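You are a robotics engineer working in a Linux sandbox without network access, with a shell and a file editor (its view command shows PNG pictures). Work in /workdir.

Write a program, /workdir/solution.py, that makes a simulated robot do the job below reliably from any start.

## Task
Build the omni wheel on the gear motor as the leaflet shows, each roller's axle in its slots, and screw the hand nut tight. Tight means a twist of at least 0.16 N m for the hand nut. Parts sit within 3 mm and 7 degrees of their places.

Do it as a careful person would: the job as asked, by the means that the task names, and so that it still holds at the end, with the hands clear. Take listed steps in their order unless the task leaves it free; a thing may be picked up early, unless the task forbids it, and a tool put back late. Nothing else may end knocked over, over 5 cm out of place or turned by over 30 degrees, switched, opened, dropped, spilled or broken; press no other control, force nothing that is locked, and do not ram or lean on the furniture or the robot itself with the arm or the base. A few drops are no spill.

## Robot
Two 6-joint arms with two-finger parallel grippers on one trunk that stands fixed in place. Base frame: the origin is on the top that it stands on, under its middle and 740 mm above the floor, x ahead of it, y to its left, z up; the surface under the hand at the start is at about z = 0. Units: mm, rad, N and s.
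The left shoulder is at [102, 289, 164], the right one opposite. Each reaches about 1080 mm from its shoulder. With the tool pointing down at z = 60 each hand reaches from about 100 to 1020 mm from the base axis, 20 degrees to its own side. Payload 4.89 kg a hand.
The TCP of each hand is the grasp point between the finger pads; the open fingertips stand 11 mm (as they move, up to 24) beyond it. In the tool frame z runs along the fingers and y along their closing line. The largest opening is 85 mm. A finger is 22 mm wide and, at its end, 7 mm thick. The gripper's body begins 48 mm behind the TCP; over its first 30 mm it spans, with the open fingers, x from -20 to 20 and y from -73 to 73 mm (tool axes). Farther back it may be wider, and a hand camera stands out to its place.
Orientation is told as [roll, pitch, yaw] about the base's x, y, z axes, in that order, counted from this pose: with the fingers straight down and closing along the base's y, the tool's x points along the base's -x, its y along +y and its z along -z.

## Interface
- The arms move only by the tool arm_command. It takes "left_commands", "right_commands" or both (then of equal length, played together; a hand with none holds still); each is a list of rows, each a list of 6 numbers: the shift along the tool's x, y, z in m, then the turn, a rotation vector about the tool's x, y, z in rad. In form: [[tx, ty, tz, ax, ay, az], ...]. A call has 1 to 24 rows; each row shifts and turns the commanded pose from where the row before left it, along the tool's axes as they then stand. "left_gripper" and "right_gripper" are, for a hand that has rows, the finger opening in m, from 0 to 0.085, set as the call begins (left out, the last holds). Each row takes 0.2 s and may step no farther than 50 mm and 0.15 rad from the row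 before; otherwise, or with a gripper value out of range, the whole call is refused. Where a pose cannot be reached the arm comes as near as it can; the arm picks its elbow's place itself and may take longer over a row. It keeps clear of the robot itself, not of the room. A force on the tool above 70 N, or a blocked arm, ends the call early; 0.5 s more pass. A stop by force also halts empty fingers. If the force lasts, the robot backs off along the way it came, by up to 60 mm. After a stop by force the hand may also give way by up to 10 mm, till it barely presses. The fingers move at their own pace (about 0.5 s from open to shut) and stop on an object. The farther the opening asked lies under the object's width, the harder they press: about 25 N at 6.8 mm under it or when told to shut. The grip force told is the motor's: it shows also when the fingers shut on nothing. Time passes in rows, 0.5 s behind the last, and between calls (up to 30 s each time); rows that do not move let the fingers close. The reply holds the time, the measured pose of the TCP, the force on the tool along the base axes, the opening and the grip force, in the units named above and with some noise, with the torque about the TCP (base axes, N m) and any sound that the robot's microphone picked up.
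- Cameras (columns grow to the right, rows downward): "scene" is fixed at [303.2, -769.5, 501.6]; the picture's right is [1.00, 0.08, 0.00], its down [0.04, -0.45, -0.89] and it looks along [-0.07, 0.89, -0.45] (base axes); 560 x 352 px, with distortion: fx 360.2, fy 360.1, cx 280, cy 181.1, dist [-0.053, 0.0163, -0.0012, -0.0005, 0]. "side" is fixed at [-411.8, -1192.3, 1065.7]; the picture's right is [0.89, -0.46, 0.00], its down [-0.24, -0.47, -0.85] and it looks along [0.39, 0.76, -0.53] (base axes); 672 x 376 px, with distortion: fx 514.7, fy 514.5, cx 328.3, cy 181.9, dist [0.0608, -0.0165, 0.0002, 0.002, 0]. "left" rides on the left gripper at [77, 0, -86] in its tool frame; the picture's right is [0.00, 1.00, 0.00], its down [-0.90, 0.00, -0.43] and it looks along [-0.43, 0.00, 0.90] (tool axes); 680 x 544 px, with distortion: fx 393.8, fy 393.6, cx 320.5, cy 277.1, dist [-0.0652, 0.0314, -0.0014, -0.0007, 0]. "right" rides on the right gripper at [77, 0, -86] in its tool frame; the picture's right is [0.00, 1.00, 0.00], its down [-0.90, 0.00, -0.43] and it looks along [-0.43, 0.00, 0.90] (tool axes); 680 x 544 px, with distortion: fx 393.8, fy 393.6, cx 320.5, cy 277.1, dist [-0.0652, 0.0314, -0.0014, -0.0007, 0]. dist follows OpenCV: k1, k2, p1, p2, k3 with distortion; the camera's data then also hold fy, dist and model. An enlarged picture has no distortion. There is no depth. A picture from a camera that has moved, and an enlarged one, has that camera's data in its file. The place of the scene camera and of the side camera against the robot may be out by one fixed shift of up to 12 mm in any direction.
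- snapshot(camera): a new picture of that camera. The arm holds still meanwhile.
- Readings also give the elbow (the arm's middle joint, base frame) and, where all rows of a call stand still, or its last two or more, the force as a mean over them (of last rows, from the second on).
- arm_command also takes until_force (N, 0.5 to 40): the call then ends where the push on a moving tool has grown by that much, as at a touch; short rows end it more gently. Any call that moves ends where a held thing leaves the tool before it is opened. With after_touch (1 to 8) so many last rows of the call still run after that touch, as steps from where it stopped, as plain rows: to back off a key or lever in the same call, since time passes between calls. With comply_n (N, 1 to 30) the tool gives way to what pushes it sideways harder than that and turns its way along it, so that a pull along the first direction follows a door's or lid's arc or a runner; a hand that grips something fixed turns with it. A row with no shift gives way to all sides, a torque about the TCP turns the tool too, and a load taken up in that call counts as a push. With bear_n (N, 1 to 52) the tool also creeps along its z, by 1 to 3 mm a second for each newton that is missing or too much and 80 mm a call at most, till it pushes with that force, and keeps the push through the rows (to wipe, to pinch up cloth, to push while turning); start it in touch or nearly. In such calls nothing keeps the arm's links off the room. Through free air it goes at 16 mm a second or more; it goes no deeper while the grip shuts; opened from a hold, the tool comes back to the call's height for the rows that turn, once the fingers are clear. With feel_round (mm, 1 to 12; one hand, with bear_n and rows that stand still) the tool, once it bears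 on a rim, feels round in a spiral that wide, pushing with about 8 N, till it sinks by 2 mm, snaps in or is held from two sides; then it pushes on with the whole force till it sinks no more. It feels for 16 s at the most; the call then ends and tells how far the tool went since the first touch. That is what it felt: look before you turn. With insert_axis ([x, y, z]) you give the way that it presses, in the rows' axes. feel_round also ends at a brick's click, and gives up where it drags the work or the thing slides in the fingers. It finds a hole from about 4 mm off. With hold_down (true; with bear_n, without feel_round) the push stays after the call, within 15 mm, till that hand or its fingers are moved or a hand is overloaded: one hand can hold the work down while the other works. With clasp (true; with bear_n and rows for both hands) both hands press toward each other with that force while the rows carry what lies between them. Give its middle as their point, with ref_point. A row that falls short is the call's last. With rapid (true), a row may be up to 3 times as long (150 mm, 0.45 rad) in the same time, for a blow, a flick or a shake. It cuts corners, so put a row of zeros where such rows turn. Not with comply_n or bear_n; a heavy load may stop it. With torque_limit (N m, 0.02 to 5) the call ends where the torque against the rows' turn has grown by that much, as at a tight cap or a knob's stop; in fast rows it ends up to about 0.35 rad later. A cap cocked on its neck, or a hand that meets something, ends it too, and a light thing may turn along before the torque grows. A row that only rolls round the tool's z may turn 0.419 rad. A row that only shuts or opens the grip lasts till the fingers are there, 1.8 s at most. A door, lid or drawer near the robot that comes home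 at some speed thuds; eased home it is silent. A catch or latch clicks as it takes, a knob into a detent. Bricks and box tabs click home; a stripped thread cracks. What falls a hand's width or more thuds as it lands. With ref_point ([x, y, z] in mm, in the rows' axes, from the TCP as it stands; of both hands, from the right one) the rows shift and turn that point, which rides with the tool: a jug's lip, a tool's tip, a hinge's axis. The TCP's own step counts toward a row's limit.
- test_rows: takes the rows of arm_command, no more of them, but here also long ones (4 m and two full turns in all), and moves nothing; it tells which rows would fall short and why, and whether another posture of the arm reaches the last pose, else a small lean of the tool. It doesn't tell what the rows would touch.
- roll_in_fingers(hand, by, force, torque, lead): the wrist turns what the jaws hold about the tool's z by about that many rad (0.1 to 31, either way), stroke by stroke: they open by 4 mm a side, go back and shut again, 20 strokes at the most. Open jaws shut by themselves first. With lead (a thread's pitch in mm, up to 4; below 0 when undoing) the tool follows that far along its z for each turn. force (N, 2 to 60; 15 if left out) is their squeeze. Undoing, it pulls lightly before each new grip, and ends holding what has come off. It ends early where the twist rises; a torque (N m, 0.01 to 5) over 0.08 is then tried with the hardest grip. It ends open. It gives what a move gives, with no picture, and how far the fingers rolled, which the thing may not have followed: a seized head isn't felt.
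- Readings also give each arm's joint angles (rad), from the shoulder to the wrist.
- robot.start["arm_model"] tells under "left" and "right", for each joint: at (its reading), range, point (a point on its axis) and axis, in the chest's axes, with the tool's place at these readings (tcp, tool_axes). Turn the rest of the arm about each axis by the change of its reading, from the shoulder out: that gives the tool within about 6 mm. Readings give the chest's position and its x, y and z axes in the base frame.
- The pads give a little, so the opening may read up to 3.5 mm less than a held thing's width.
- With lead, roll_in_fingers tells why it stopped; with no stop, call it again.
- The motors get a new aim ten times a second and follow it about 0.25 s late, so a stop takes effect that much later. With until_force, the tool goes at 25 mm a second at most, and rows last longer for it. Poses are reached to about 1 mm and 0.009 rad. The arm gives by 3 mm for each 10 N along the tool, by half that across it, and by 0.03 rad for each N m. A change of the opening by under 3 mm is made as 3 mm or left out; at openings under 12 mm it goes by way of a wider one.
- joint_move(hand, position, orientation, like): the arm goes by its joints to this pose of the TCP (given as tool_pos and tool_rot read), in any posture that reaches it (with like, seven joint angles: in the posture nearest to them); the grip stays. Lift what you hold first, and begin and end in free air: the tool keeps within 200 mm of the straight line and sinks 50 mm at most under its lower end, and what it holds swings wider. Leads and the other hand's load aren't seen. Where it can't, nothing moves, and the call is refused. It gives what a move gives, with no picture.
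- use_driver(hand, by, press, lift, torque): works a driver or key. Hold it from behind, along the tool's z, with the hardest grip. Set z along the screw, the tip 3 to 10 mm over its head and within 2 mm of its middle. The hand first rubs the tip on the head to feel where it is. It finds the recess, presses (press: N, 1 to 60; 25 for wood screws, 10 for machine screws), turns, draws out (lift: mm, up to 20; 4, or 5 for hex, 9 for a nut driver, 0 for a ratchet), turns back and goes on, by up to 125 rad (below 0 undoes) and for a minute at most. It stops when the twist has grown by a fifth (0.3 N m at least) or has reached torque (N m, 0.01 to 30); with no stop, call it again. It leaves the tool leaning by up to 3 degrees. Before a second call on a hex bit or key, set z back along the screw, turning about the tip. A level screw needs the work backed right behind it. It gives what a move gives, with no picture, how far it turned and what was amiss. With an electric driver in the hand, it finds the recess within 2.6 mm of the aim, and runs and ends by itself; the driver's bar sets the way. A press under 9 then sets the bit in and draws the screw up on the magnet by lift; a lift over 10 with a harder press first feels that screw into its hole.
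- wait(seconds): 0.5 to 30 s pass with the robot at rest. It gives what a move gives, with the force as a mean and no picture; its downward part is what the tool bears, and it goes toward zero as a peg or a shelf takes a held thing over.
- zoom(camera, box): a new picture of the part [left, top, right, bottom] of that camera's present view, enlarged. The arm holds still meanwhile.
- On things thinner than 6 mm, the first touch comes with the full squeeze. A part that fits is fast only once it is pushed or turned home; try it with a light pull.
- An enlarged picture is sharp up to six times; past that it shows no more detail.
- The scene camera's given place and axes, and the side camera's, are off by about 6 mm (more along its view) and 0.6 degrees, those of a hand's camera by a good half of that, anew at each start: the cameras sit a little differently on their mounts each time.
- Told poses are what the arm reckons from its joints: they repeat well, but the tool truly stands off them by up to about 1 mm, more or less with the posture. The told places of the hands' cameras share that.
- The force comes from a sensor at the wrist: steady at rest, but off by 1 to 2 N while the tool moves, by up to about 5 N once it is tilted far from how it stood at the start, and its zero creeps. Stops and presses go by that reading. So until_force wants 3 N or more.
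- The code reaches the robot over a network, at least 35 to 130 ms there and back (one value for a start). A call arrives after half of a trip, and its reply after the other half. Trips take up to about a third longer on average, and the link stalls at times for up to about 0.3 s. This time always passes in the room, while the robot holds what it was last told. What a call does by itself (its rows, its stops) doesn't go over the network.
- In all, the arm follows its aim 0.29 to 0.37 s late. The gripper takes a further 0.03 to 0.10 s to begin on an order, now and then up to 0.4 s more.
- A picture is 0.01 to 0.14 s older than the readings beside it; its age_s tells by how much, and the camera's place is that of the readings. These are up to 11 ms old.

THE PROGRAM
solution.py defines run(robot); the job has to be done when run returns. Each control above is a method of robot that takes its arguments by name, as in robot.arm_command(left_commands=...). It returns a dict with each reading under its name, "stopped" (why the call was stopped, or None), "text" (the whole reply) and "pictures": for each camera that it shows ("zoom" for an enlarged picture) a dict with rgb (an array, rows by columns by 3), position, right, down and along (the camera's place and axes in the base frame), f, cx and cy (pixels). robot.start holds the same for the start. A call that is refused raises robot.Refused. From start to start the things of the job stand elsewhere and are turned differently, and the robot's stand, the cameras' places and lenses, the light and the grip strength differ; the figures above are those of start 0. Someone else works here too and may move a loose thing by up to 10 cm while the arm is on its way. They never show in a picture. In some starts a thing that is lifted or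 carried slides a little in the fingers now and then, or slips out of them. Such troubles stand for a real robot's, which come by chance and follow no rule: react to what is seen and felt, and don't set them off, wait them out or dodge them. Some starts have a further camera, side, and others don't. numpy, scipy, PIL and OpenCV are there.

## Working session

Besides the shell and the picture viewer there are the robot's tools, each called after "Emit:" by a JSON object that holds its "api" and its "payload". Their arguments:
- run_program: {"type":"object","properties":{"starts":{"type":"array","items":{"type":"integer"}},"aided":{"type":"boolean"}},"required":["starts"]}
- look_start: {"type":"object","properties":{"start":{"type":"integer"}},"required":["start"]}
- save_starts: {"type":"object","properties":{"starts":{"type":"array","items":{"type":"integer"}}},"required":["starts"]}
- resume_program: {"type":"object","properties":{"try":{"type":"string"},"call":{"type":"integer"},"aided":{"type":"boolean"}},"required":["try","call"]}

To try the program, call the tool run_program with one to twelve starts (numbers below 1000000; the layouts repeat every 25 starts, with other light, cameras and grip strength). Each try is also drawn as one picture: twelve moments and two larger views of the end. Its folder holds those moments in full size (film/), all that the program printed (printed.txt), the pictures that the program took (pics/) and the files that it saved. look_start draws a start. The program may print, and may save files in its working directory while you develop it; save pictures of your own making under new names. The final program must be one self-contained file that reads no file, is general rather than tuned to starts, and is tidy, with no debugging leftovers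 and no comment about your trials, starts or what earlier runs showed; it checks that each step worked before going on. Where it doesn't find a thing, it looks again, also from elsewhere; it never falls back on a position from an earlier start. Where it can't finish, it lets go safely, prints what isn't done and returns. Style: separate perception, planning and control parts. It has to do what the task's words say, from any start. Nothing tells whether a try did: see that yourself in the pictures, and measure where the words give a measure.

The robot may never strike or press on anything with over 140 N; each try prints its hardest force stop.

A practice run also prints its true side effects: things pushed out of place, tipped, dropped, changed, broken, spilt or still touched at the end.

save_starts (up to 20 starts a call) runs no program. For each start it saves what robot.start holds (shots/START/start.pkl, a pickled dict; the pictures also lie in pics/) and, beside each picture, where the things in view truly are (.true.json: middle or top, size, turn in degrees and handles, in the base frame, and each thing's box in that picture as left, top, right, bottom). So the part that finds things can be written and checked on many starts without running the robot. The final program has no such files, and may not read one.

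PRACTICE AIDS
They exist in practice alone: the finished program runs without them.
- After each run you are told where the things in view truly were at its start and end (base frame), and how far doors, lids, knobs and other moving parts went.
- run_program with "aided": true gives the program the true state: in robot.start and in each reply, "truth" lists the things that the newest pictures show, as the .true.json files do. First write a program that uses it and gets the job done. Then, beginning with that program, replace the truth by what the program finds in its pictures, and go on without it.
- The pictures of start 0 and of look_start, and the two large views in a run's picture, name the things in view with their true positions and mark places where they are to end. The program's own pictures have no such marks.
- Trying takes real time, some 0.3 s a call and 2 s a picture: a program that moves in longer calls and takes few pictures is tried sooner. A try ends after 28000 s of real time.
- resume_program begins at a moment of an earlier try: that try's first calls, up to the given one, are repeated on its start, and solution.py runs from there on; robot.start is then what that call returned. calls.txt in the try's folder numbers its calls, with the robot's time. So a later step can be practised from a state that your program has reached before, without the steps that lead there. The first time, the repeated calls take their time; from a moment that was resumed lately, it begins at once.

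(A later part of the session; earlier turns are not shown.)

Emit:
{"api": "run_program", "payload": {"starts": [12,20,21,23,24,19], "aided": true}}

```text
start 12: the program ran to its end; ended at 1311 s after 661 calls; force stops 0; side effects: none; picture: runs/023_start12/film.png
truly, at the start (base frame, mm): blue spoke plate middle [322.0, 473.0, 7.0], turned 52.0 degrees; roller middle [160.0, 307.0, 20.0], turned -89.0 degrees; roller middle [161.0, 255.0, 20.0], turned -89.0 degrees; roller middle [162.0, 203.0, 20.0], turned -89.0 degrees; roller middle [163.0, 151.0, 20.0], turned -89.0 degrees; roller middle [164.0, 99.0, 20.0], turned -89.0 degrees; white spoke plate middle [438.0, 194.0, 15.0], turned 90.0 degrees; roller middle [159.0, 36.0, 20.0], turned -88.0 degrees; roller middle [161.0, -16.0, 20.0], turned -88.0 degrees; roller middle [162.0, -68.0, 20.0], turned -88.0 degrees; roller middle [163.0, -120.0, 20.0], turned -88.0 degrees; roller middle [165.0, -173.0, 20.0], turned -88.0 degrees; green spoke plate middle [314.0, -90.0, 5.0], turned 179.0 degrees; hand nut middle [330.0, -208.0, 10.0], turned -137.0 degrees; leaflet middle [635.0, 45.0, 133.0], turned -87.0 degrees
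truly, at the end (base frame, mm): blue spoke plate middle [267.0, 81.0, 53.0], turned -18.0 degrees; roller middle [160.0, 307.0, 20.0], turned -89.0 degrees; roller middle [161.0, 255.0, 20.0], turned -89.0 degrees; roller middle [272.0, 20.0, 56.0], turned 90.0 degrees; roller middle [327.0, 63.0, 56.0], turned -18.0 degrees; roller middle [304.0, 129.0, 56.0], turned 54.0 degrees; white spoke plate middle [377.0, 328.0, 15.0], turned -135.0 degrees; roller middle [213.0, 61.0, 56.0], turned -162.0 degrees; roller middle [235.0, 128.0, 56.0], turned -54.0 degrees; roller middle [162.0, -68.0, 20.0], turned -88.0 degrees; roller middle [163.0, -120.0, 20.0], turned -88.0 degrees; roller middle [165.0, -173.0, 20.0], turned -88.0 degrees; green spoke plate middle [314.0, -90.0, 5.0], turned 179.0 degrees; hand nut middle [330.0, -208.0, 10.0], turned -137.0 degrees
[call 59] While testing: drop blue plate d=6 (270.2 79.6 148.0 | -0.1 -0.1 -54.1)
[call 61] Looking again: the blue plate slipped out of the fingers.
[call 217] While testing: drop white plate d=61 (312.6 114.5 137.0 | -0.2 0.3 6.2)
[call 219] Looking again: the white plate slipped out of the fingers.
[call 268] Looking again: the white plate doesn't show where it was seen.
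[call 317] Looking again: the white plate doesn't show where it was seen.
[call 366] Looking again: the white plate doesn't show where it was seen.
[call 415] Looking again: the white plate doesn't show where it was seen.
[call 465] Looking again: the white plate doesn't show where it was seen.
[call 515] Looking again: the white plate doesn't show where it was seen.
[call 564] Looking again: the white plate doesn't show where it was seen.
[call 613] Looking again: the white plate doesn't show where it was seen.
[call 658] Looking again: a roller has come out of its slots.
[call 658] Not done, as too much went wrong. Still to be fitted: white plate (1), green plate (1), hand nut (1), roller (6).

start 20: the program ran to its end; ended at 839 s after 425 calls; force stops 0; side effects: none; picture: runs/023_start20/film.png
truly, at the start (base frame, mm): blue spoke plate middle [506.0, 337.0, 7.0], turned -34.0 degrees; roller middle [201.0, 288.0, 20.0], turned -120.0 degrees; roller middle [175.0, 243.0, 20.0], turned -120.0 degrees; roller middle [150.0, 198.0, 20.0], turned -120.0 degrees; roller middle [124.0, 152.0, 20.0], turned -120.0 degrees; roller middle [98.0, 107.0, 20.0], turned -120.0 degrees; white spoke plate middle [361.0, 207.0, 15.0], turned -56.0 degrees; roller middle [138.0, -64.0, 20.0], turned -75.0 degrees; roller middle [152.0, -114.0, 20.0], turned -75.0 degrees; roller middle [165.0, -164.0, 20.0], turned -75.0 degrees; roller middle [179.0, -214.0, 20.0], turned -75.0 degrees; roller middle [193.0, -266.0, 20.0], turned -75.0 degrees; green spoke plate middle [413.0, -8.0, 5.0], turned -62.0 degrees; hand nut middle [344.0, -309.0, 10.0], turned 36.0 degrees; leaflet middle [645.0, -20.0, 133.0], turned -89.0 degrees; roller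 holder middle [165.0, -165.0, 11.0], turned -75.0 degrees
truly, at the end (base frame, mm): blue spoke plate middle [290.0, 115.0, 63.0], turned 73.0 degrees; roller middle [201.0, 288.0, 20.0], turned -120.0 degrees; roller middle [175.0, 243.0, 20.0], turned -120.0 degrees; roller middle [150.0, 198.0, 20.0], turned -120.0 degrees; roller middle [124.0, 152.0, 20.0], turned -120.0 degrees; roller middle [98.0, 107.0, 20.0], turned -120.0 degrees; white spoke plate middle [362.0, 208.0, 15.0], turned -55.0 degrees; roller middle [138.0, -64.0, 20.0], turned -75.0 degrees; roller middle [152.0, -114.0, 20.0], turned -75.0 degrees; roller middle [165.0, -164.0, 20.0], turned -75.0 degrees; roller middle [179.0, -214.0, 20.0], turned -75.0 degrees; roller middle [193.0, -266.0, 20.0], turned -75.0 degrees; green spoke plate middle [413.0, -8.0, 5.0], turned -62.0 degrees; hand nut middle [344.0, -309.0, 10.0], turned 36.0 degrees
[call 42] While testing: drop blue plate d=25 (279.4 93.6 147.4 | 0.2 0.1 13.4)
[call 44] Looking again: the blue plate slipped out of the fingers.
[call 88] Looking again: the blue plate that left the fingers doesn't show.
[call 130] Looking again: the blue plate that left the fingers doesn't show.
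[call 172] Looking again: the blue plate that left the fingers doesn't show.
[call 214] Looking again: the blue plate that left the fingers doesn't show.
[call 256] Looking again: the blue plate that left the fingers doesn't show.
[call 298] Looking again: the blue plate that left the fingers doesn't show.
[call 340] Looking again: the blue plate that left the fingers doesn't show.
[call 382] Looking again: the blue plate that left the fingers doesn't show.
[call 424] Looking again: the blue plate that left the fingers doesn't show.
[call 424] Not done, as too much went wrong. Still to be fitted: blue plate (1), white plate (1), green plate (1), hand nut (1), roller (10).

start 21: the program ran to its end; ended at 1167 s after 605 calls; force stops 0; side effects: none; picture: runs/023_start21/film.png
truly, at the start (base frame, mm): blue spoke plate middle [432.0, 352.0, 7.0], turned 78.0 degrees; roller middle [148.0, 248.0, 20.0], turned -99.0 degrees; roller middle [140.0, 197.0, 20.0], turned -99.0 degrees; roller middle [132.0, 145.0, 20.0], turned -99.0 degrees; roller middle [125.0, 94.0, 20.0], turned -99.0 degrees; roller middle [117.0, 42.0, 20.0], turned -99.0 degrees; white spoke plate middle [376.0, 130.0, 15.0], turned 25.0 degrees; roller middle [267.0, -114.0, 20.0], turned -95.0 degrees; roller middle [263.0, -166.0, 20.0], turned -95.0 degrees; roller middle [258.0, -218.0, 20.0], turned -95.0 degrees; roller middle [254.0, -270.0, 20.0], turned -95.0 degrees; roller middle [249.0, -323.0, 20.0], turned -95.0 degrees; green spoke plate middle [404.0, -160.0, 5.0], turned -92.0 degrees; hand nut middle [164.0, -61.0, 10.0], turned -175.0 degrees; leaflet middle [620.0, -52.0, 133.0], turned -96.0 degrees; roller holder middle [258.0, -219.0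, 11.0], turned -95.0 degrees
truly, at the end (base frame, mm): blue spoke plate middle [272.0, -23.0, 53.0], turned 126.0 degrees; roller middle [213.0, -2.0, 85.0], turned 162.0 degrees; roller middle [235.0, -69.0, 85.0], turned 54.0 degrees; roller middle [270.0, 39.0, 85.0], turned -90.0 degrees; roller middle [326.0, -39.0, 56.0], turned -18.0 degrees; white spoke plate middle [270.0, -20.0, 75.0], turned 54.0 degrees; roller middle [305.0, 28.0, 56.0], turned 54.0 degrees; roller middle [212.0, -38.0, 56.0], turned -162.0 degrees; roller middle [270.0, -80.0, 56.0], turned 90.0 degrees; roller middle [327.0, -3.0, 85.0], turned 18.0 degrees; roller middle [305.0, -69.0, 85.0], turned -54.0 degrees; green spoke plate middle [267.0, -21.0, 94.0], turned -162.0 degrees; hand nut middle [270.0, -20.0, 109.0], turned -69.0 degrees
[call 42] While testing: drop blue plate d=103 (309.0 64.9 146.6 | 0.1 -0.1 6.5)
[call 44] Looking again: the blue plate slipped out of the fingers.
[call 84] Looking again: the blue plate lay against the wheel.
[call 266] While testing: drop white plate d=23 (279.4 -8.0 137.8 | -0.4 0.2 15.0)
[call 268] Looking again: the white plate slipped out of the fingers.
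[call 457] While testing: drop green plate d=9 (271.4 -19.8 148.0 | 0.1 0.1 -55.6)
[call 459] Looking again: the green plate slipped out of the fingers.
[call 511] Looking again: the green plate lay against the wheel.
[call 604] Done: the wheel is built and its hand nut is tight.

start 23: the program ran to its end; ended at 1229 s after 640 calls; force stops 0; side effects: none; picture: runs/023_start23/film.png
truly, at the start (base frame, mm): blue spoke plate middle [371.0, 349.0, 7.0], turned 168.0 degrees; roller middle [210.0, 294.0, 20.0], turned -98.0 degrees; roller middle [203.0, 242.0, 20.0], turned -98.0 degrees; roller middle [195.0, 191.0, 20.0], turned -98.0 degrees; roller middle [188.0, 139.0, 20.0], turned -98.0 degrees; roller middle [180.0, 88.0, 20.0], turned -98.0 degrees; white spoke plate middle [388.0, 133.0, 15.0], turned -17.0 degrees; roller middle [220.0, -130.0, 20.0], turned -92.0 degrees; roller middle [218.0, -182.0, 20.0], turned -92.0 degrees; roller middle [216.0, -234.0, 20.0], turned -92.0 degrees; roller middle [214.0, -286.0, 20.0], turned -92.0 degrees; roller middle [212.0, -339.0, 20.0], turned -92.0 degrees; green spoke plate middle [390.0, -307.0, 5.0], turned -121.0 degrees; hand nut middle [139.0, -57.0, 10.0], turned 133.0 degrees; leaflet middle [629.0, -132.0, 133.0], turned -93.0 degrees
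truly, at the end (base frame, mm): blue spoke plate middle [272.0, -23.0, 53.0], turned 126.0 degrees; roller middle [213.0, -2.0, 85.0], turned 162.0 degrees; roller middle [235.0, -68.0, 85.0], turned 54.0 degrees; roller middle [271.0, 40.0, 85.0], turned -90.0 degrees; roller middle [236.0, 29.0, 56.0], turned 126.0 degrees; roller middle [213.0, -38.0, 56.0], turned 18.0 degrees; white spoke plate middle [270.0, -20.0, 75.0], turned -18.0 degrees; roller middle [305.0, 28.0, 56.0], turned -126.0 degrees; roller middle [327.0, -38.0, 56.0], turned 161.0 degrees; roller middle [271.0, -81.0, 56.0], turned -90.0 degrees; roller middle [328.0, -2.0, 85.0], turned 18.0 degrees; roller middle [305.0, -69.0, 85.0], turned 126.0 degrees; green spoke plate middle [273.0, -21.0, 94.0], turned -18.0 degrees; hand nut middle [270.0, -20.0, 109.0], turned -144.0 degrees
[call 42] While testing: drop blue plate d=11 (271.9 -20.2 147.8 | 0.0 -0.5 18.1)
[call 44] Looking again: the blue plate slipped out of the fingers.
[call 84] Looking again: the blue plate lay against the wheel.
[call 263] While testing: drop white plate d=106 (327.8 57.4 137.2 | -0.1 -0.1 18.8)
[call 265] Looking again: the white plate slipped out of the fingers.
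[call 337] Looking again: the white plate lay against the wheel.
[call 551] While testing: drop green plate d=64 (301.6 -65.5 147.6 | -0.1 -0.1 12.8)
[call 553] Looking again: the green plate slipped out of the fingers.
[call 639] Done: the wheel is built and its hand nut is tight.

start 24: the program ran to its end; ended at 1205 s after 653 calls; force stops 0; side effects: none; picture: runs/023_start24/film.png
truly, at the start (base frame, mm): blue spoke plate middle [379.0, 411.0, 7.0], turned 139.0 degrees; roller middle [204.0, 304.0, 20.0], turned -96.0 degrees; roller middle [198.0, 252.0, 20.0], turned -96.0 degrees; roller middle [193.0, 200.0, 20.0], turned -96.0 degrees; roller middle [187.0, 149.0, 20.0], turned -96.0 degrees; roller middle [181.0, 97.0, 20.0], turned -96.0 degrees; white spoke plate middle [366.0, 139.0, 15.0], turned -43.0 degrees; roller middle [235.0, -174.0, 20.0], turned -96.0 degrees; roller middle [229.0, -226.0, 20.0], turned -96.0 degrees; roller middle [223.0, -278.0, 20.0], turned -96.0 degrees; roller middle [218.0, -329.0, 20.0], turned -96.0 degrees; roller middle [212.0, -383.0, 20.0], turned -96.0 degrees; green spoke plate middle [411.0, -185.0, 5.0], turned -69.0 degrees; hand nut middle [92.0, -36.0, 10.0], turned -130.0 degrees; leaflet middle [622.0, -50.0, 133.0], turned -90.0 degrees
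truly, at the end (base frame, mm): blue spoke plate middle [272.0, -23.0, 53.0], turned 126.0 degrees; roller middle [214.0, -2.0, 85.0], turned -18.0 degrees; roller middle [234.0, -68.0, 85.0], turned 54.0 degrees; roller middle [270.0, -81.0, 56.0], turned 90.0 degrees; roller middle [327.0, -38.0, 56.0], turned 162.0 degrees; roller middle [306.0, 28.0, 56.0], turned 54.0 degrees; white spoke plate middle [270.0, -20.0, 75.0], turned -90.0 degrees; roller middle [213.0, -38.0, 56.0], turned 18.0 degrees; roller middle [235.0, 28.0, 56.0], turned -54.0 degrees; roller middle [272.0, 39.0, 85.0], turned 90.0 degrees; roller middle [327.0, -1.0, 85.0], turned -162.0 degrees; roller middle [306.0, -68.0, 85.0], turned 126.0 degrees; green spoke plate middle [267.0, -21.0, 94.0], turned -162.0 degrees; hand nut middle [270.0, -20.0, 109.0], turned 3.0 degrees
[call 39] Looking again: the fingers met something at the blue plate.
[call 72] While testing: drop blue plate d=62 (286.2 36.3 147.0 | 0.0 -0.2 20.7)
[call 74] Looking again: the blue plate slipped out of the fingers.
[call 131] Looking again: the blue plate lay against the wheel.
[call 316] While testing: drop white plate d=58 (295.8 24.7 137.3 | -0.0 0.5 10.8)
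[call 318] Looking again: the white plate slipped out of the fingers.
[call 513] While testing: drop green plate d=46 (303.7 -52.0 147.5 | 0.1 -0.1 -49.5)
[call 515] Looking again: the green plate slipped out of the fingers.
[call 556] Looking again: the green plate lay against the wheel.
[call 652] Done: the wheel is built and its hand nut is tight.

start 19: the program ran to its end; ended at 1129 s after 576 calls; force stops 0; side effects: none; picture: runs/023_start19/film.png
truly, at the start (base frame, mm): blue spoke plate middle [441.0, 437.0, 7.0], turned 168.0 degrees; roller middle [109.0, 293.0, 20.0], turned -83.0 degrees; roller middle [115.0, 242.0, 20.0], turned -83.0 degrees; roller middle [122.0, 190.0, 20.0], turned -83.0 degrees; roller middle [128.0, 139.0, 20.0], turned -83.0 degrees; roller middle [135.0, 87.0, 20.0], turned -83.0 degrees; white spoke plate middle [402.0, 170.0, 15.0], turned 114.0 degrees; roller middle [235.0, -40.0, 20.0], turned -90.0 degrees; roller middle [235.0, -92.0, 20.0], turned -90.0 degrees; roller middle [235.0, -144.0, 20.0], turned -90.0 degrees; roller middle [235.0, -196.0, 20.0], turned -90.0 degrees; roller middle [235.0, -250.0, 20.0], turned -90.0 degrees; green spoke plate middle [400.0, -167.0, 5.0], turned -67.0 degrees; hand nut middle [92.0, -169.0, 10.0], turned -23.0 degrees; leaflet middle [632.0, -5.0, 133.0], turned -94.0 degrees; roller holder middle [235.0, -145.0, 11.0], turned -90.0 degrees
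truly, at the end (base frame, mm): blue spoke plate middle [273.0, 81.0, 53.0], turned -162.0 degrees; roller middle [327.0, 100.0, 85.0], turned -162.0 degrees; roller middle [271.0, 140.0, 85.0], turned 90.0 degrees; roller middle [326.0, 61.0, 56.0], turned -18.0 degrees; roller middle [304.0, 129.0, 56.0], turned -126.0 degrees; roller middle [269.0, 19.0, 56.0], turned -90.0 degrees; white spoke plate middle [270.0, 80.0, 75.0], turned 126.0 degrees; roller middle [234.0, 128.0, 56.0], turned -54.0 degrees; roller middle [213.0, 61.0, 56.0], turned 19.0 degrees; roller middle [234.0, 32.0, 85.0], turned -126.0 degrees; roller middle [213.0, 98.0, 85.0], turned -18.0 degrees; roller middle [306.0, 32.0, 85.0], turned 126.0 degrees; green spoke plate middle [274.0, 79.0, 94.0], turned -18.0 degrees; hand nut middle [270.0, 80.0, 109.0], turned 76.0 degrees
[call 58] While testing: drop blue plate d=109 (338.9 149.1 148.3 | 0.1 0.0 -44.0)
[call 60] Looking again: the blue plate slipped out of the fingers.
[call 104] Looking again: the blue plate lay against the wheel.
[call 285] While testing: drop white plate d=73 (319.3 120.9 136.9 | -0.0 0.3 13.6)
[call 287] Looking again: the white plate slipped out of the fingers.
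[call 486] While testing: drop green plate d=36 (285.9 56.6 148.8 | 0.3 0.4 -51.4)
[call 488] Looking again: the green plate slipped out of the fingers.
[call 575] Done: the wheel is built and its hand nut is tight.
```

```bash
cd /workdir && grep -n "guess\|searched for" runs/023_start20/log.txt | head -24 | cut -c1-200; echo; grep -n "guess\|searched\|close look\|grasp\|inspected\|Looking" runs/023_start12/log.txt | sed -n '/white plate slipped/,$p' | head -42 | cut -c1-200; echo; grep -h "searched for" runs/023_start{21,23,24,19}/log.txt | grep -v "for roller.*\] \[\] " | cut -c1-260; ls runs/023_start12 runs/023_start20 | grep -i "search\|pick" | tr '\n' ' '; sed -n 1,40p runs/023_start24/log.txt | grep -v "^   [a-z]* [a-z]* (" | cut -c1-220 | tail -14
```

```text
28:   guess (293.5 107.5 38.9 | -32.8 35.0 27.8) (290.9 108.4 48.2 | -38.3 36.1 27.6) 0.23 0.93 -5.7
29:   guess (285.6 113.0 62.8 | -32.8 35.0 27.8) (290.1 109.2 56.1 | -39.4 36.4 26.6) 0.27 0.80 -4.0
30:   guess (294.2 118.5 59.4 | 9.9 -45.6 48.6) (293.1 118.4 56.1 | 7.1 -40.1 48.2) 0.18 0.52 -11.6
31:   guess (288.8 110.6 64.4 | -35.4 32.3 23.0) (289.4 110.0 54.7 | -33.6 34.1 20.6) 0.22 0.77 -5.9
32:   guess (295.9 125.1 66.3 | 23.1 -41.5 29.5) (293.8 123.3 66.8 | 20.6 -40.1 32.8) 0.18 0.60 -17.8
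33:   guess (295.7 125.7 94.3 | 26.8 -39.5 23.8) (296.2 125.5 98.7 | 25.2 -41.4 23.8) 0.14 0.53 -8.2
34:   guess (287.1 108.9 66.7 | -10.4 45.5 34.0) (289.5 108.3 62.3 | -18.2 46.5 28.6) 0.18 0.71 -2.7
35:searched for blue plate [279.56044976  93.665641   147.10725784] [] [([290.0, 115.0, 63.0], 59)]
54:   guess (293.5 107.5 38.9 | -32.8 35.0 27.8) (291.7 107.7 48.1 | -37.3 37.1 28.5) 0.22 0.93 -5.5
55:   guess (285.6 113.0 62.8 | -32.8 35.0 27.8) (288.8 109.9 57.2 | -36.3 38.0 28.6) 0.24 0.76 -3.5
56:   guess (291.8 110.4 63.9 | -32.8 35.0 27.8) (290.2 109.0 56.0 | -38.9 36.3 27.2) 0.26 0.79 -4.5
57:   guess (295.9 125.1 66.3 | 23.1 -41.5 29.5) (293.6 123.2 69.3 | 20.7 -40.0 33.0) 0.18 0.61 -17.6
58:   guess (287.1 108.9 66.7 | -10.4 45.5 34.0) (289.6 108.2 61.7 | -17.3 46.4 29.1) 0.19 0.69 -2.5
59:searched for blue plate [279.56044976  93.665641   147.10725784] [] [([290.0, 115.0, 63.0], 59)]
78:   guess (293.5 107.5 38.9 | -32.8 35.0 27.8) (292.2 107.5 48.0 | -39.1 35.6 27.1) 0.23 0.91 -6.0
79:   guess (285.6 113.0 62.8 | -32.8 35.0 27.8) (290.2 109.2 55.7 | -39.3 36.5 26.7) 0.27 0.82 -4.2
80:   guess (288.8 110.6 64.4 | -35.4 32.3 23.0) (289.7 110.2 54.8 | -34.4 33.6 20.6) 0.22 0.76 -6.1
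81:   guess (295.9 125.1 66.3 | 23.1 -41.5 29.5) (293.5 123.3 69.9 | 24.2 -41.2 30.9) 0.19 0.63 -16.7
82:   guess (287.1 108.9 66.7 | -10.4 45.5 34.0) (289.7 108.3 62.2 | -17.4 46.7 29.1) 0.18 0.71 -2.5
83:   guess (295.7 125.7 94.3 | 26.8 -39.5 23.8) (296.2 125.6 97.4 | 26.2 -42.2 23.1) 0.15 0.53 -8.2
84:searched for blue plate [279.56044976  93.665641   147.10725784] [] [([290.0, 115.0, 63.0], 59)]
103:   guess (293.5 107.5 38.9 | -32.8 35.0 27.8) (291.6 107.8 48.2 | -39.8 35.1 26.1) 0.22 0.92 -6.0
104:   guess (288.8 110.6 64.4 | -35.4 32.3 23.0) (289.6 110.2 54.4 | -34.2 35.4 21.0) 0.22 0.78 -6.0
105:   guess (295.5 127.4 68.3 | 26.8 -39.5 23.8) (296.1 127.5 71.0 | 28.4 -39.2 22.5) 0.17 0.61 -18.0

155:[call 219] Looking again: the white plate slipped out of the fingers.
163:inspected 6
164:   guess (344.0 252.2 65.8 | -12.6 9.0 -1.0) (346.4 255.3 62.3 | -11.7 9.1 -0.2) 0.15 0.86 10.0
165:   guess (347.6 244.3 78.3 | -12.6 -9.0 1.0) (347.4 243.9 78.9 | -11.8 -5.4 1.5) 0.13 0.91 10.0
166:   guess (329.3 229.6 92.9 | -11.0 11.0 8.5) (328.4 231.8 89.9 | -13.2 10.9 8.7) 0.12 0.93 10.0
167:   guess (350.9 258.2 56.1 | -13.9 -6.8 10.4) (350.1 259.3 54.1 | -14.9 -2.2 13.6) 0.14 0.92 10.0
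168:   guess (349.4 282.2 64.8 | -30.2 7.4 12.4) (352.1 283.3 61.5 | -33.4 5.4 13.5) 0.19 0.83 10.0
169:   guess (353.6 279.1 77.8 | -25.9 -17.6 4.1) (352.9 279.4 76.1 | -27.7 -14.3 2.5) 0.15 0.91 10.0
170:   guess (361.5 281.0 69.4 | -46.3 4.7 46.0) (364.2 283.1 63.0 | -45.6 4.4 45.2) 0.16 0.88 10.0
171:   guess (333.3 274.7 80.3 | 5.0 30.6 63.8) (332.8 274.0 80.0 | 4.3 33.1 61.8) 0.19 0.91 10.0
172:   guess (371.2 274.9 64.0 | -28.3 -13.2 12.9) (369.1 276.9 59.9 | -28.8 -7.3 14.2) 0.17 0.85 10.0
173:   guess (369.6 260.9 92.3 | -28.3 -13.2 12.9) (368.1 262.8 89.4 | -29.1 -9.0 14.8) 0.14 0.88 10.0
174:   guess (359.6 272.8 72.0 | -25.9 17.6 -4.1) (359.1 275.4 70.9 | -24.2 15.6 -4.1) 0.19 0.86 10.0
175:   guess (364.7 271.6 71.1 | -30.2 7.4 12.4) (363.3 274.5 65.3 | -31.7 7.2 11.7) 0.18 0.82 10.0
176:   guess (383.1 282.8 55.6 | -45.3 11.6 52.8) (386.5 282.6 57.6 | -49.3 11.1 51.5) 0.16 0.86 10.0
177:   guess (361.7 237.2 18.9 | 0.0 0.0 43.2) (364.1 246.4 11.0 | 5.1 -8.5 44.2) 0.13 0.96 10.0
178:   guess (400.6 276.4 45.3 | -45.9 8.1 49.3) (401.5 281.3 37.5 | -47.9 11.1 50.0) 0.16 0.90 10.0
179:   guess (362.3 221.3 46.6 | -15.4 1.9 42.9) (362.5 221.1 48.1 | -16.6 2.2 44.2) 0.10 0.92 10.0
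180:   guess (368.0 244.8 27.4 | 6.4 -30.4 41.5) (369.0 243.2 28.0 | 8.3 -29.8 42.0) 0.11 0.94 10.0
181:   guess (365.0 264.9 79.1 | -11.0 11.0 8.5) (368.9 270.3 69.2 | -12.8 8.9 7.0) 0.16 0.88 10.0
182:   guess (375.2 262.8 78.6 | -13.3 -8.0 5.7) (376.0 265.6 74.2 | -12.7 -7.3 6.5) 0.15 0.90 10.0
183:   guess (356.8 255.6 91.9 | 0.7 31.0 19.4) (357.5 254.2 90.5 | 0.1 29.5 20.5) 0.14 0.87 10.0
184:   guess (379.1 264.3 71.9 | -29.2 10.9 54.8) (380.0 266.6 69.0 | -29.9 9.8 53.8) 0.14 0.88 10.0
185:   guess (373.1 219.0 111.5 | 24.4 19.7 71.5) (375.2 218.7 111.2 | 23.7 19.8 71.5) 0.10 0.98 10.0
186:   guess (361.4 281.0 45.3 | -14.3 27.8 25.2) (362.1 284.5 43.3 | -11.1 27.5 30.2) 0.19 0.85 10.0
187:   guess (346.3 266.4 76.8 | -6.7 46.1 11.6) (344.9 271.1 71.0 | -9.4 45.3 10.3) 0.17 0.88 10.0
188:   guess (315.8 240.4 83.2 | -31.0 1.2 38.1) (316.6 242.7 85.4 | -27.9 -0.1 36.8) 0.14 0.93 10.0
189:   guess (373.9 275.1 46.9 | -15.5 27.1 58.6) (373.9 273.3 48.6 | -17.7 25.8 58.1) 0.15 0.88 10.0
190:searched for white plate [312.75535013 114.59395875 137.04315264] [] []
191:   guess (297.2 121.4 71.7 | -20.3 10.9 135.2) (304.4 129.2 54.9 | -17.4 -0.0 143.4) 0.86 0.00 -12.4
192:   guess (298.0 118.5 72.8 | -42.9 -18.1 161.5) (304.4 129.2 55.1 | -44.6 -0.1 143.6) 0.84 0.00 -12.6
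193:   guess (298.0 120.0 72.2 | -19.3 -12.7 147.9) (304.4 129.2 54.8 | -16.0 0.4 143.4) 0.86 0.00 -12.3
194:   guess (267.7 16.8 77.2 | -18.9 13.2 -2.2) (271.2 19.2 54.9 | -11.2 -1.9 -0.1) 0.76 0.00 -12.2
195:   guess (211.6 57.2 77.3 | 17.7 14.8 105.2) (212.5 60.7 55.5 | 17.0 1.4 108.1) 0.85 0.00 -12.1
196:   guess (295.1 118.1 78.7 | 1.1 22.9 128.8) (304.5 129.2 54.8 | 1.9 0.7 143.3) 0.87 0.00 -12.3
197:   guess (234.0 114.0 83.5 | 45.7 4.1 36.0) (236.0 115.4 79.0 | 46.2 7.1 34.3) 0.23 0.67 -0.4
198:   guess (231.6 113.9 80.7 | 1.5 -45.8 7.9) (233.2 124.0 61.6 | 0.5 -48.2 10.0) 0.34 0.95 -12.4
199:   guess (313.2 55.3 84.2 | -45.5 6.1 66.0) (327.3 62.0 54.6 | -41.6 -0.4 72.0) 0.77 0.00 -12.1
200:   guess (209.9 53.4 88.1 | -45.3 8.2 108.0) (209.1 56.7 81.9 | -41.3 18.5 108.3) 0.24 0.70 -1.9
201:   guess (264.7 14.3 86.0 | -45.5 -6.1 174.0) (270.6 18.2 62.0 | -45.9 -4.8 177.1) 0.28 1.00 -8.5
202:   guess (318.2 58.5 74.5 | -19.6 12.1 66.5) (327.3 62.0 54.6 | -19.3 -0.6 72.1) 0.78 0.00 -12.1
203:   guess (211.9 56.3 75.4 | 18.1 -14.3 109.1) (212.5 60.6 55.5 | 22.5 0.9 107.9) 0.86 0.00 -12.1

searched for blue plate [308.85736718  65.27548848 146.77864245] ['(312.4 76.0 24.5 | -13.5 -7.3 68.6)'] [([309.0, 73.0, 32.0], 15)]
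searched for blue plate [315.29383214 339.81574304  -0.50014148] ['(316.5 338.8 -0.3 | 0.0 0.0 -0.5)'] [([318.0, 339.0, 7.0], 0)]
searched for white plate [279.53739489  -7.7602799  137.4482302 ] ['(391.0 107.6 -0.5 | -0.0 -0.2 5.6)'] []
searched for green plate [271.42344074 -19.91067609 148.03981274] ['(271.6 -20.0 88.9 | -0.3 -0.0 17.3)'] [([267.0, -21.0, 94.0], 0)]
searched for roller [ 2.71401254e+02 -2.00261130e+01  9.52851364e-02] ['(236.2 -69.0 85.4 | 0.0 -2.4 143.1)'] [([213.0, -2.0, 85.0], 90), ([235.0, -69.0, 85.0], 90), ([270.0, 39.0, 85.0], 90), ([235.0, 29.0, 56.0], 90), ([326.0, -39.0, 56.0], 90), ([305.0, 28.
searched for green plate [375.56055354 175.70981118  -0.48804122] ['(376.4 174.7 -0.2 | 0.1 -0.0 -0.5)'] [([372.0, 175.0, 5.0], 0)]
searched for blue plate [271.16638767 -19.95957207 147.79350309] ['(273.7 -21.9 92.1 | 21.2 -7.8 66.1)'] [([276.0, -27.0, 99.0], 23)]
searched for blue plate [ 3.90268502e+02  3.55507315e+02 -9.58827616e-02] ['(390.3 355.3 -0.4 | -0.1 -0.3 72.5)'] [([391.0, 352.0, 7.0], 0)]
searched for white plate [327.71724187  57.4842117  137.02791588] ['(335.2 78.8 35.2 | -20.4 25.6 28.0)'] [([337.0, 86.0, 48.0], 32)]
searched for white plate [ 4.05392173e+02  1.60068109e+02 -3.36581189e-01] ['(405.0 158.4 -1.0 | -0.1 0.1 0.0)'] [([404.0, 159.0, 15.0], 0)]
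searched for green plate [301.61346009 -65.37293408 147.52197662] ['(358.0 -146.5 -0.9 | -0.1 -0.0 45.0)'] [([359.0, -149.0, 5.0], 0)]
searched for blue plate [286.08793578  36.38795888 146.8654025 ] ['(255.0 33.9 24.6 | -20.8 -3.5 30.8)'] [([256.0, 34.0, 33.0], 21)]
searched for blue plate [3.90093049e+02 3.54632102e+02 1.86555143e-01] ['(389.3 353.7 -0.8 | -0.2 0.3 0.1)'] [([390.0, 351.0, 7.0], 0)]
searched for white plate [296.15935078  24.60967201 137.09348218] ['(361.0 118.8 -1.4 | 0.0 -0.2 47.0)'] [([360.0, 119.0, 15.0], 0)]
searched for green plate [303.68043705 -52.00817281 147.40552469] ['(288.0 -136.9 47.0 | 31.8 -30.1 29.3)'] [([289.0, -142.0, 49.0], 43)]
searched for green plate [404.74850819 159.45987494   9.86080231] ['(404.4 158.3 -1.2 | -0.1 0.1 -0.1)'] [([403.0, 156.0, 5.0], 0)]
searched for blue plate [338.83033424 149.16078077 148.24928426] ['(336.2 149.7 28.1 | -0.2 0.1 35.8)'] [([340.0, 148.0, 36.0], 0)]
searched for blue plate [ 2.85626276e+02  3.71231788e+02 -2.13424229e-01] ['(285.2 371.7 -1.0 | -0.1 -0.2 72.1)'] [([290.0, 372.0, 7.0], 0)]
searched for white plate [319.40326718 121.0518137  136.6055878 ] ['(350.2 225.2 -0.9 | 0.0 -0.2 61.2)'] [([351.0, 225.0, 15.0], 0)]
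searched for green plate [285.95907434  56.48869089 148.76430816] ['(360.8 -27.2 -0.9 | -0.1 0.1 57.7)'] [([364.0, -29.0, 5.0], 0)]
dbg_051_pick.jpg dbg_078_search.jpg dbg_100_pick.jpg dbg_122_pick.jpg dbg_143_pick.jpg dbg_164_pick.jpg dbg_185_pick.jpg dbg_210_pick.jpg dbg_236_search.jpg dbg_248_search.jpg dbg_268_pick.jpg dbg_285_search.jpg dbg_297_search.jpg dbg_317_pick.jpg dbg_334_search.jpg dbg_346_search.jpg dbg_366_pick.jpg dbg_383_search.jpg dbg_395_search.jpg dbg_415_pick.jpg dbg_432_search.jpg dbg_444_search.jpg dbg_465_pick.jpg dbg_483_search.jpg dbg_495_search.jpg dbg_515_pick.jpg dbg_532_search.jpg dbg_544_search.jpg dbg_564_pick.jpg dbg_581_search.jpg dbg_593_search.jpg dbg_613_pick.jpg dbg_630_search.jpg dbg_642_search.jpg search_078.pkl search_236.pkl search_248.pkl search_285.pkl search_297.pkl search_334.pkl search_346.pkl search_383.pkl search_395.pkl search_432.pkl search_444.pkl search_483.pkl search_495.pkl search_532.pkl search_544.pkl search_581.pkl search_593.pkl search_630.pkl search_642.pkl dbg_035_pick.jpg dbg_061_search.jpg dbg_103_search.jpg dbg_145_search.jpg dbg_187_search.jpg dbg_229_search.jpg dbg_271_search.jpg dbg_313_search.jpg dbg_355_search.jpg dbg_397_search.jpg search_061.pkl search_103.pkl search_145.pkl search_187.pkl search_229.pkl search_271.pkl search_313.pkl search_355.pkl search_397.pkl grasp blue plate right (406.3 387.6 27.0 | 0.0 0.0 -40.6) 0.5 2.0 49.8
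   note: 56.5 stopped in row 11 (right hand): TOUCH | at (406.0 387.3 37.2 | -0.1 -0.3 -41.0) [-0.7 -0.5  0.8] [0.04, -0.06, 0.01] 21.1
   note: 57.9 stopped in row 4 (right hand): TOUCH | at (406.0 387.4 37.2 | -0.1 -0.3 -41.0) [-1.4 -1.6  5.2] [-0.01, -0.02, 0.01] 21.1
[call 39] Looking again: the fingers met something at the blue plate.
   roller (233.8 -175.4 20.0 | 0.0 0.0 173.8)
   roller (227.8 -227.4 20.0 | 0.0 0.0 173.9)
   roller (222.1 -279.1 20.0 | 0.0 0.0 173.8)
   roller (216.4 -330.7 20.0 | 0.0 0.0 173.9)
   roller (191.1 199.6 20.0 | 0.0 0.0 173.7)
   roller (203.1 303.0 20.0 | 0.0 0.0 174.2)
   roller (196.6 251.4 20.0 | 0.0 0.0 173.8)
   roller (185.5 147.9 20.0 | 0.0 0.0 173.5)
   roller (178.7 94.7 20.0 | 0.0 0.0 172.9)
   roller (209.5 -385.8 20.0 | 0.0 0.0 174.7)
```

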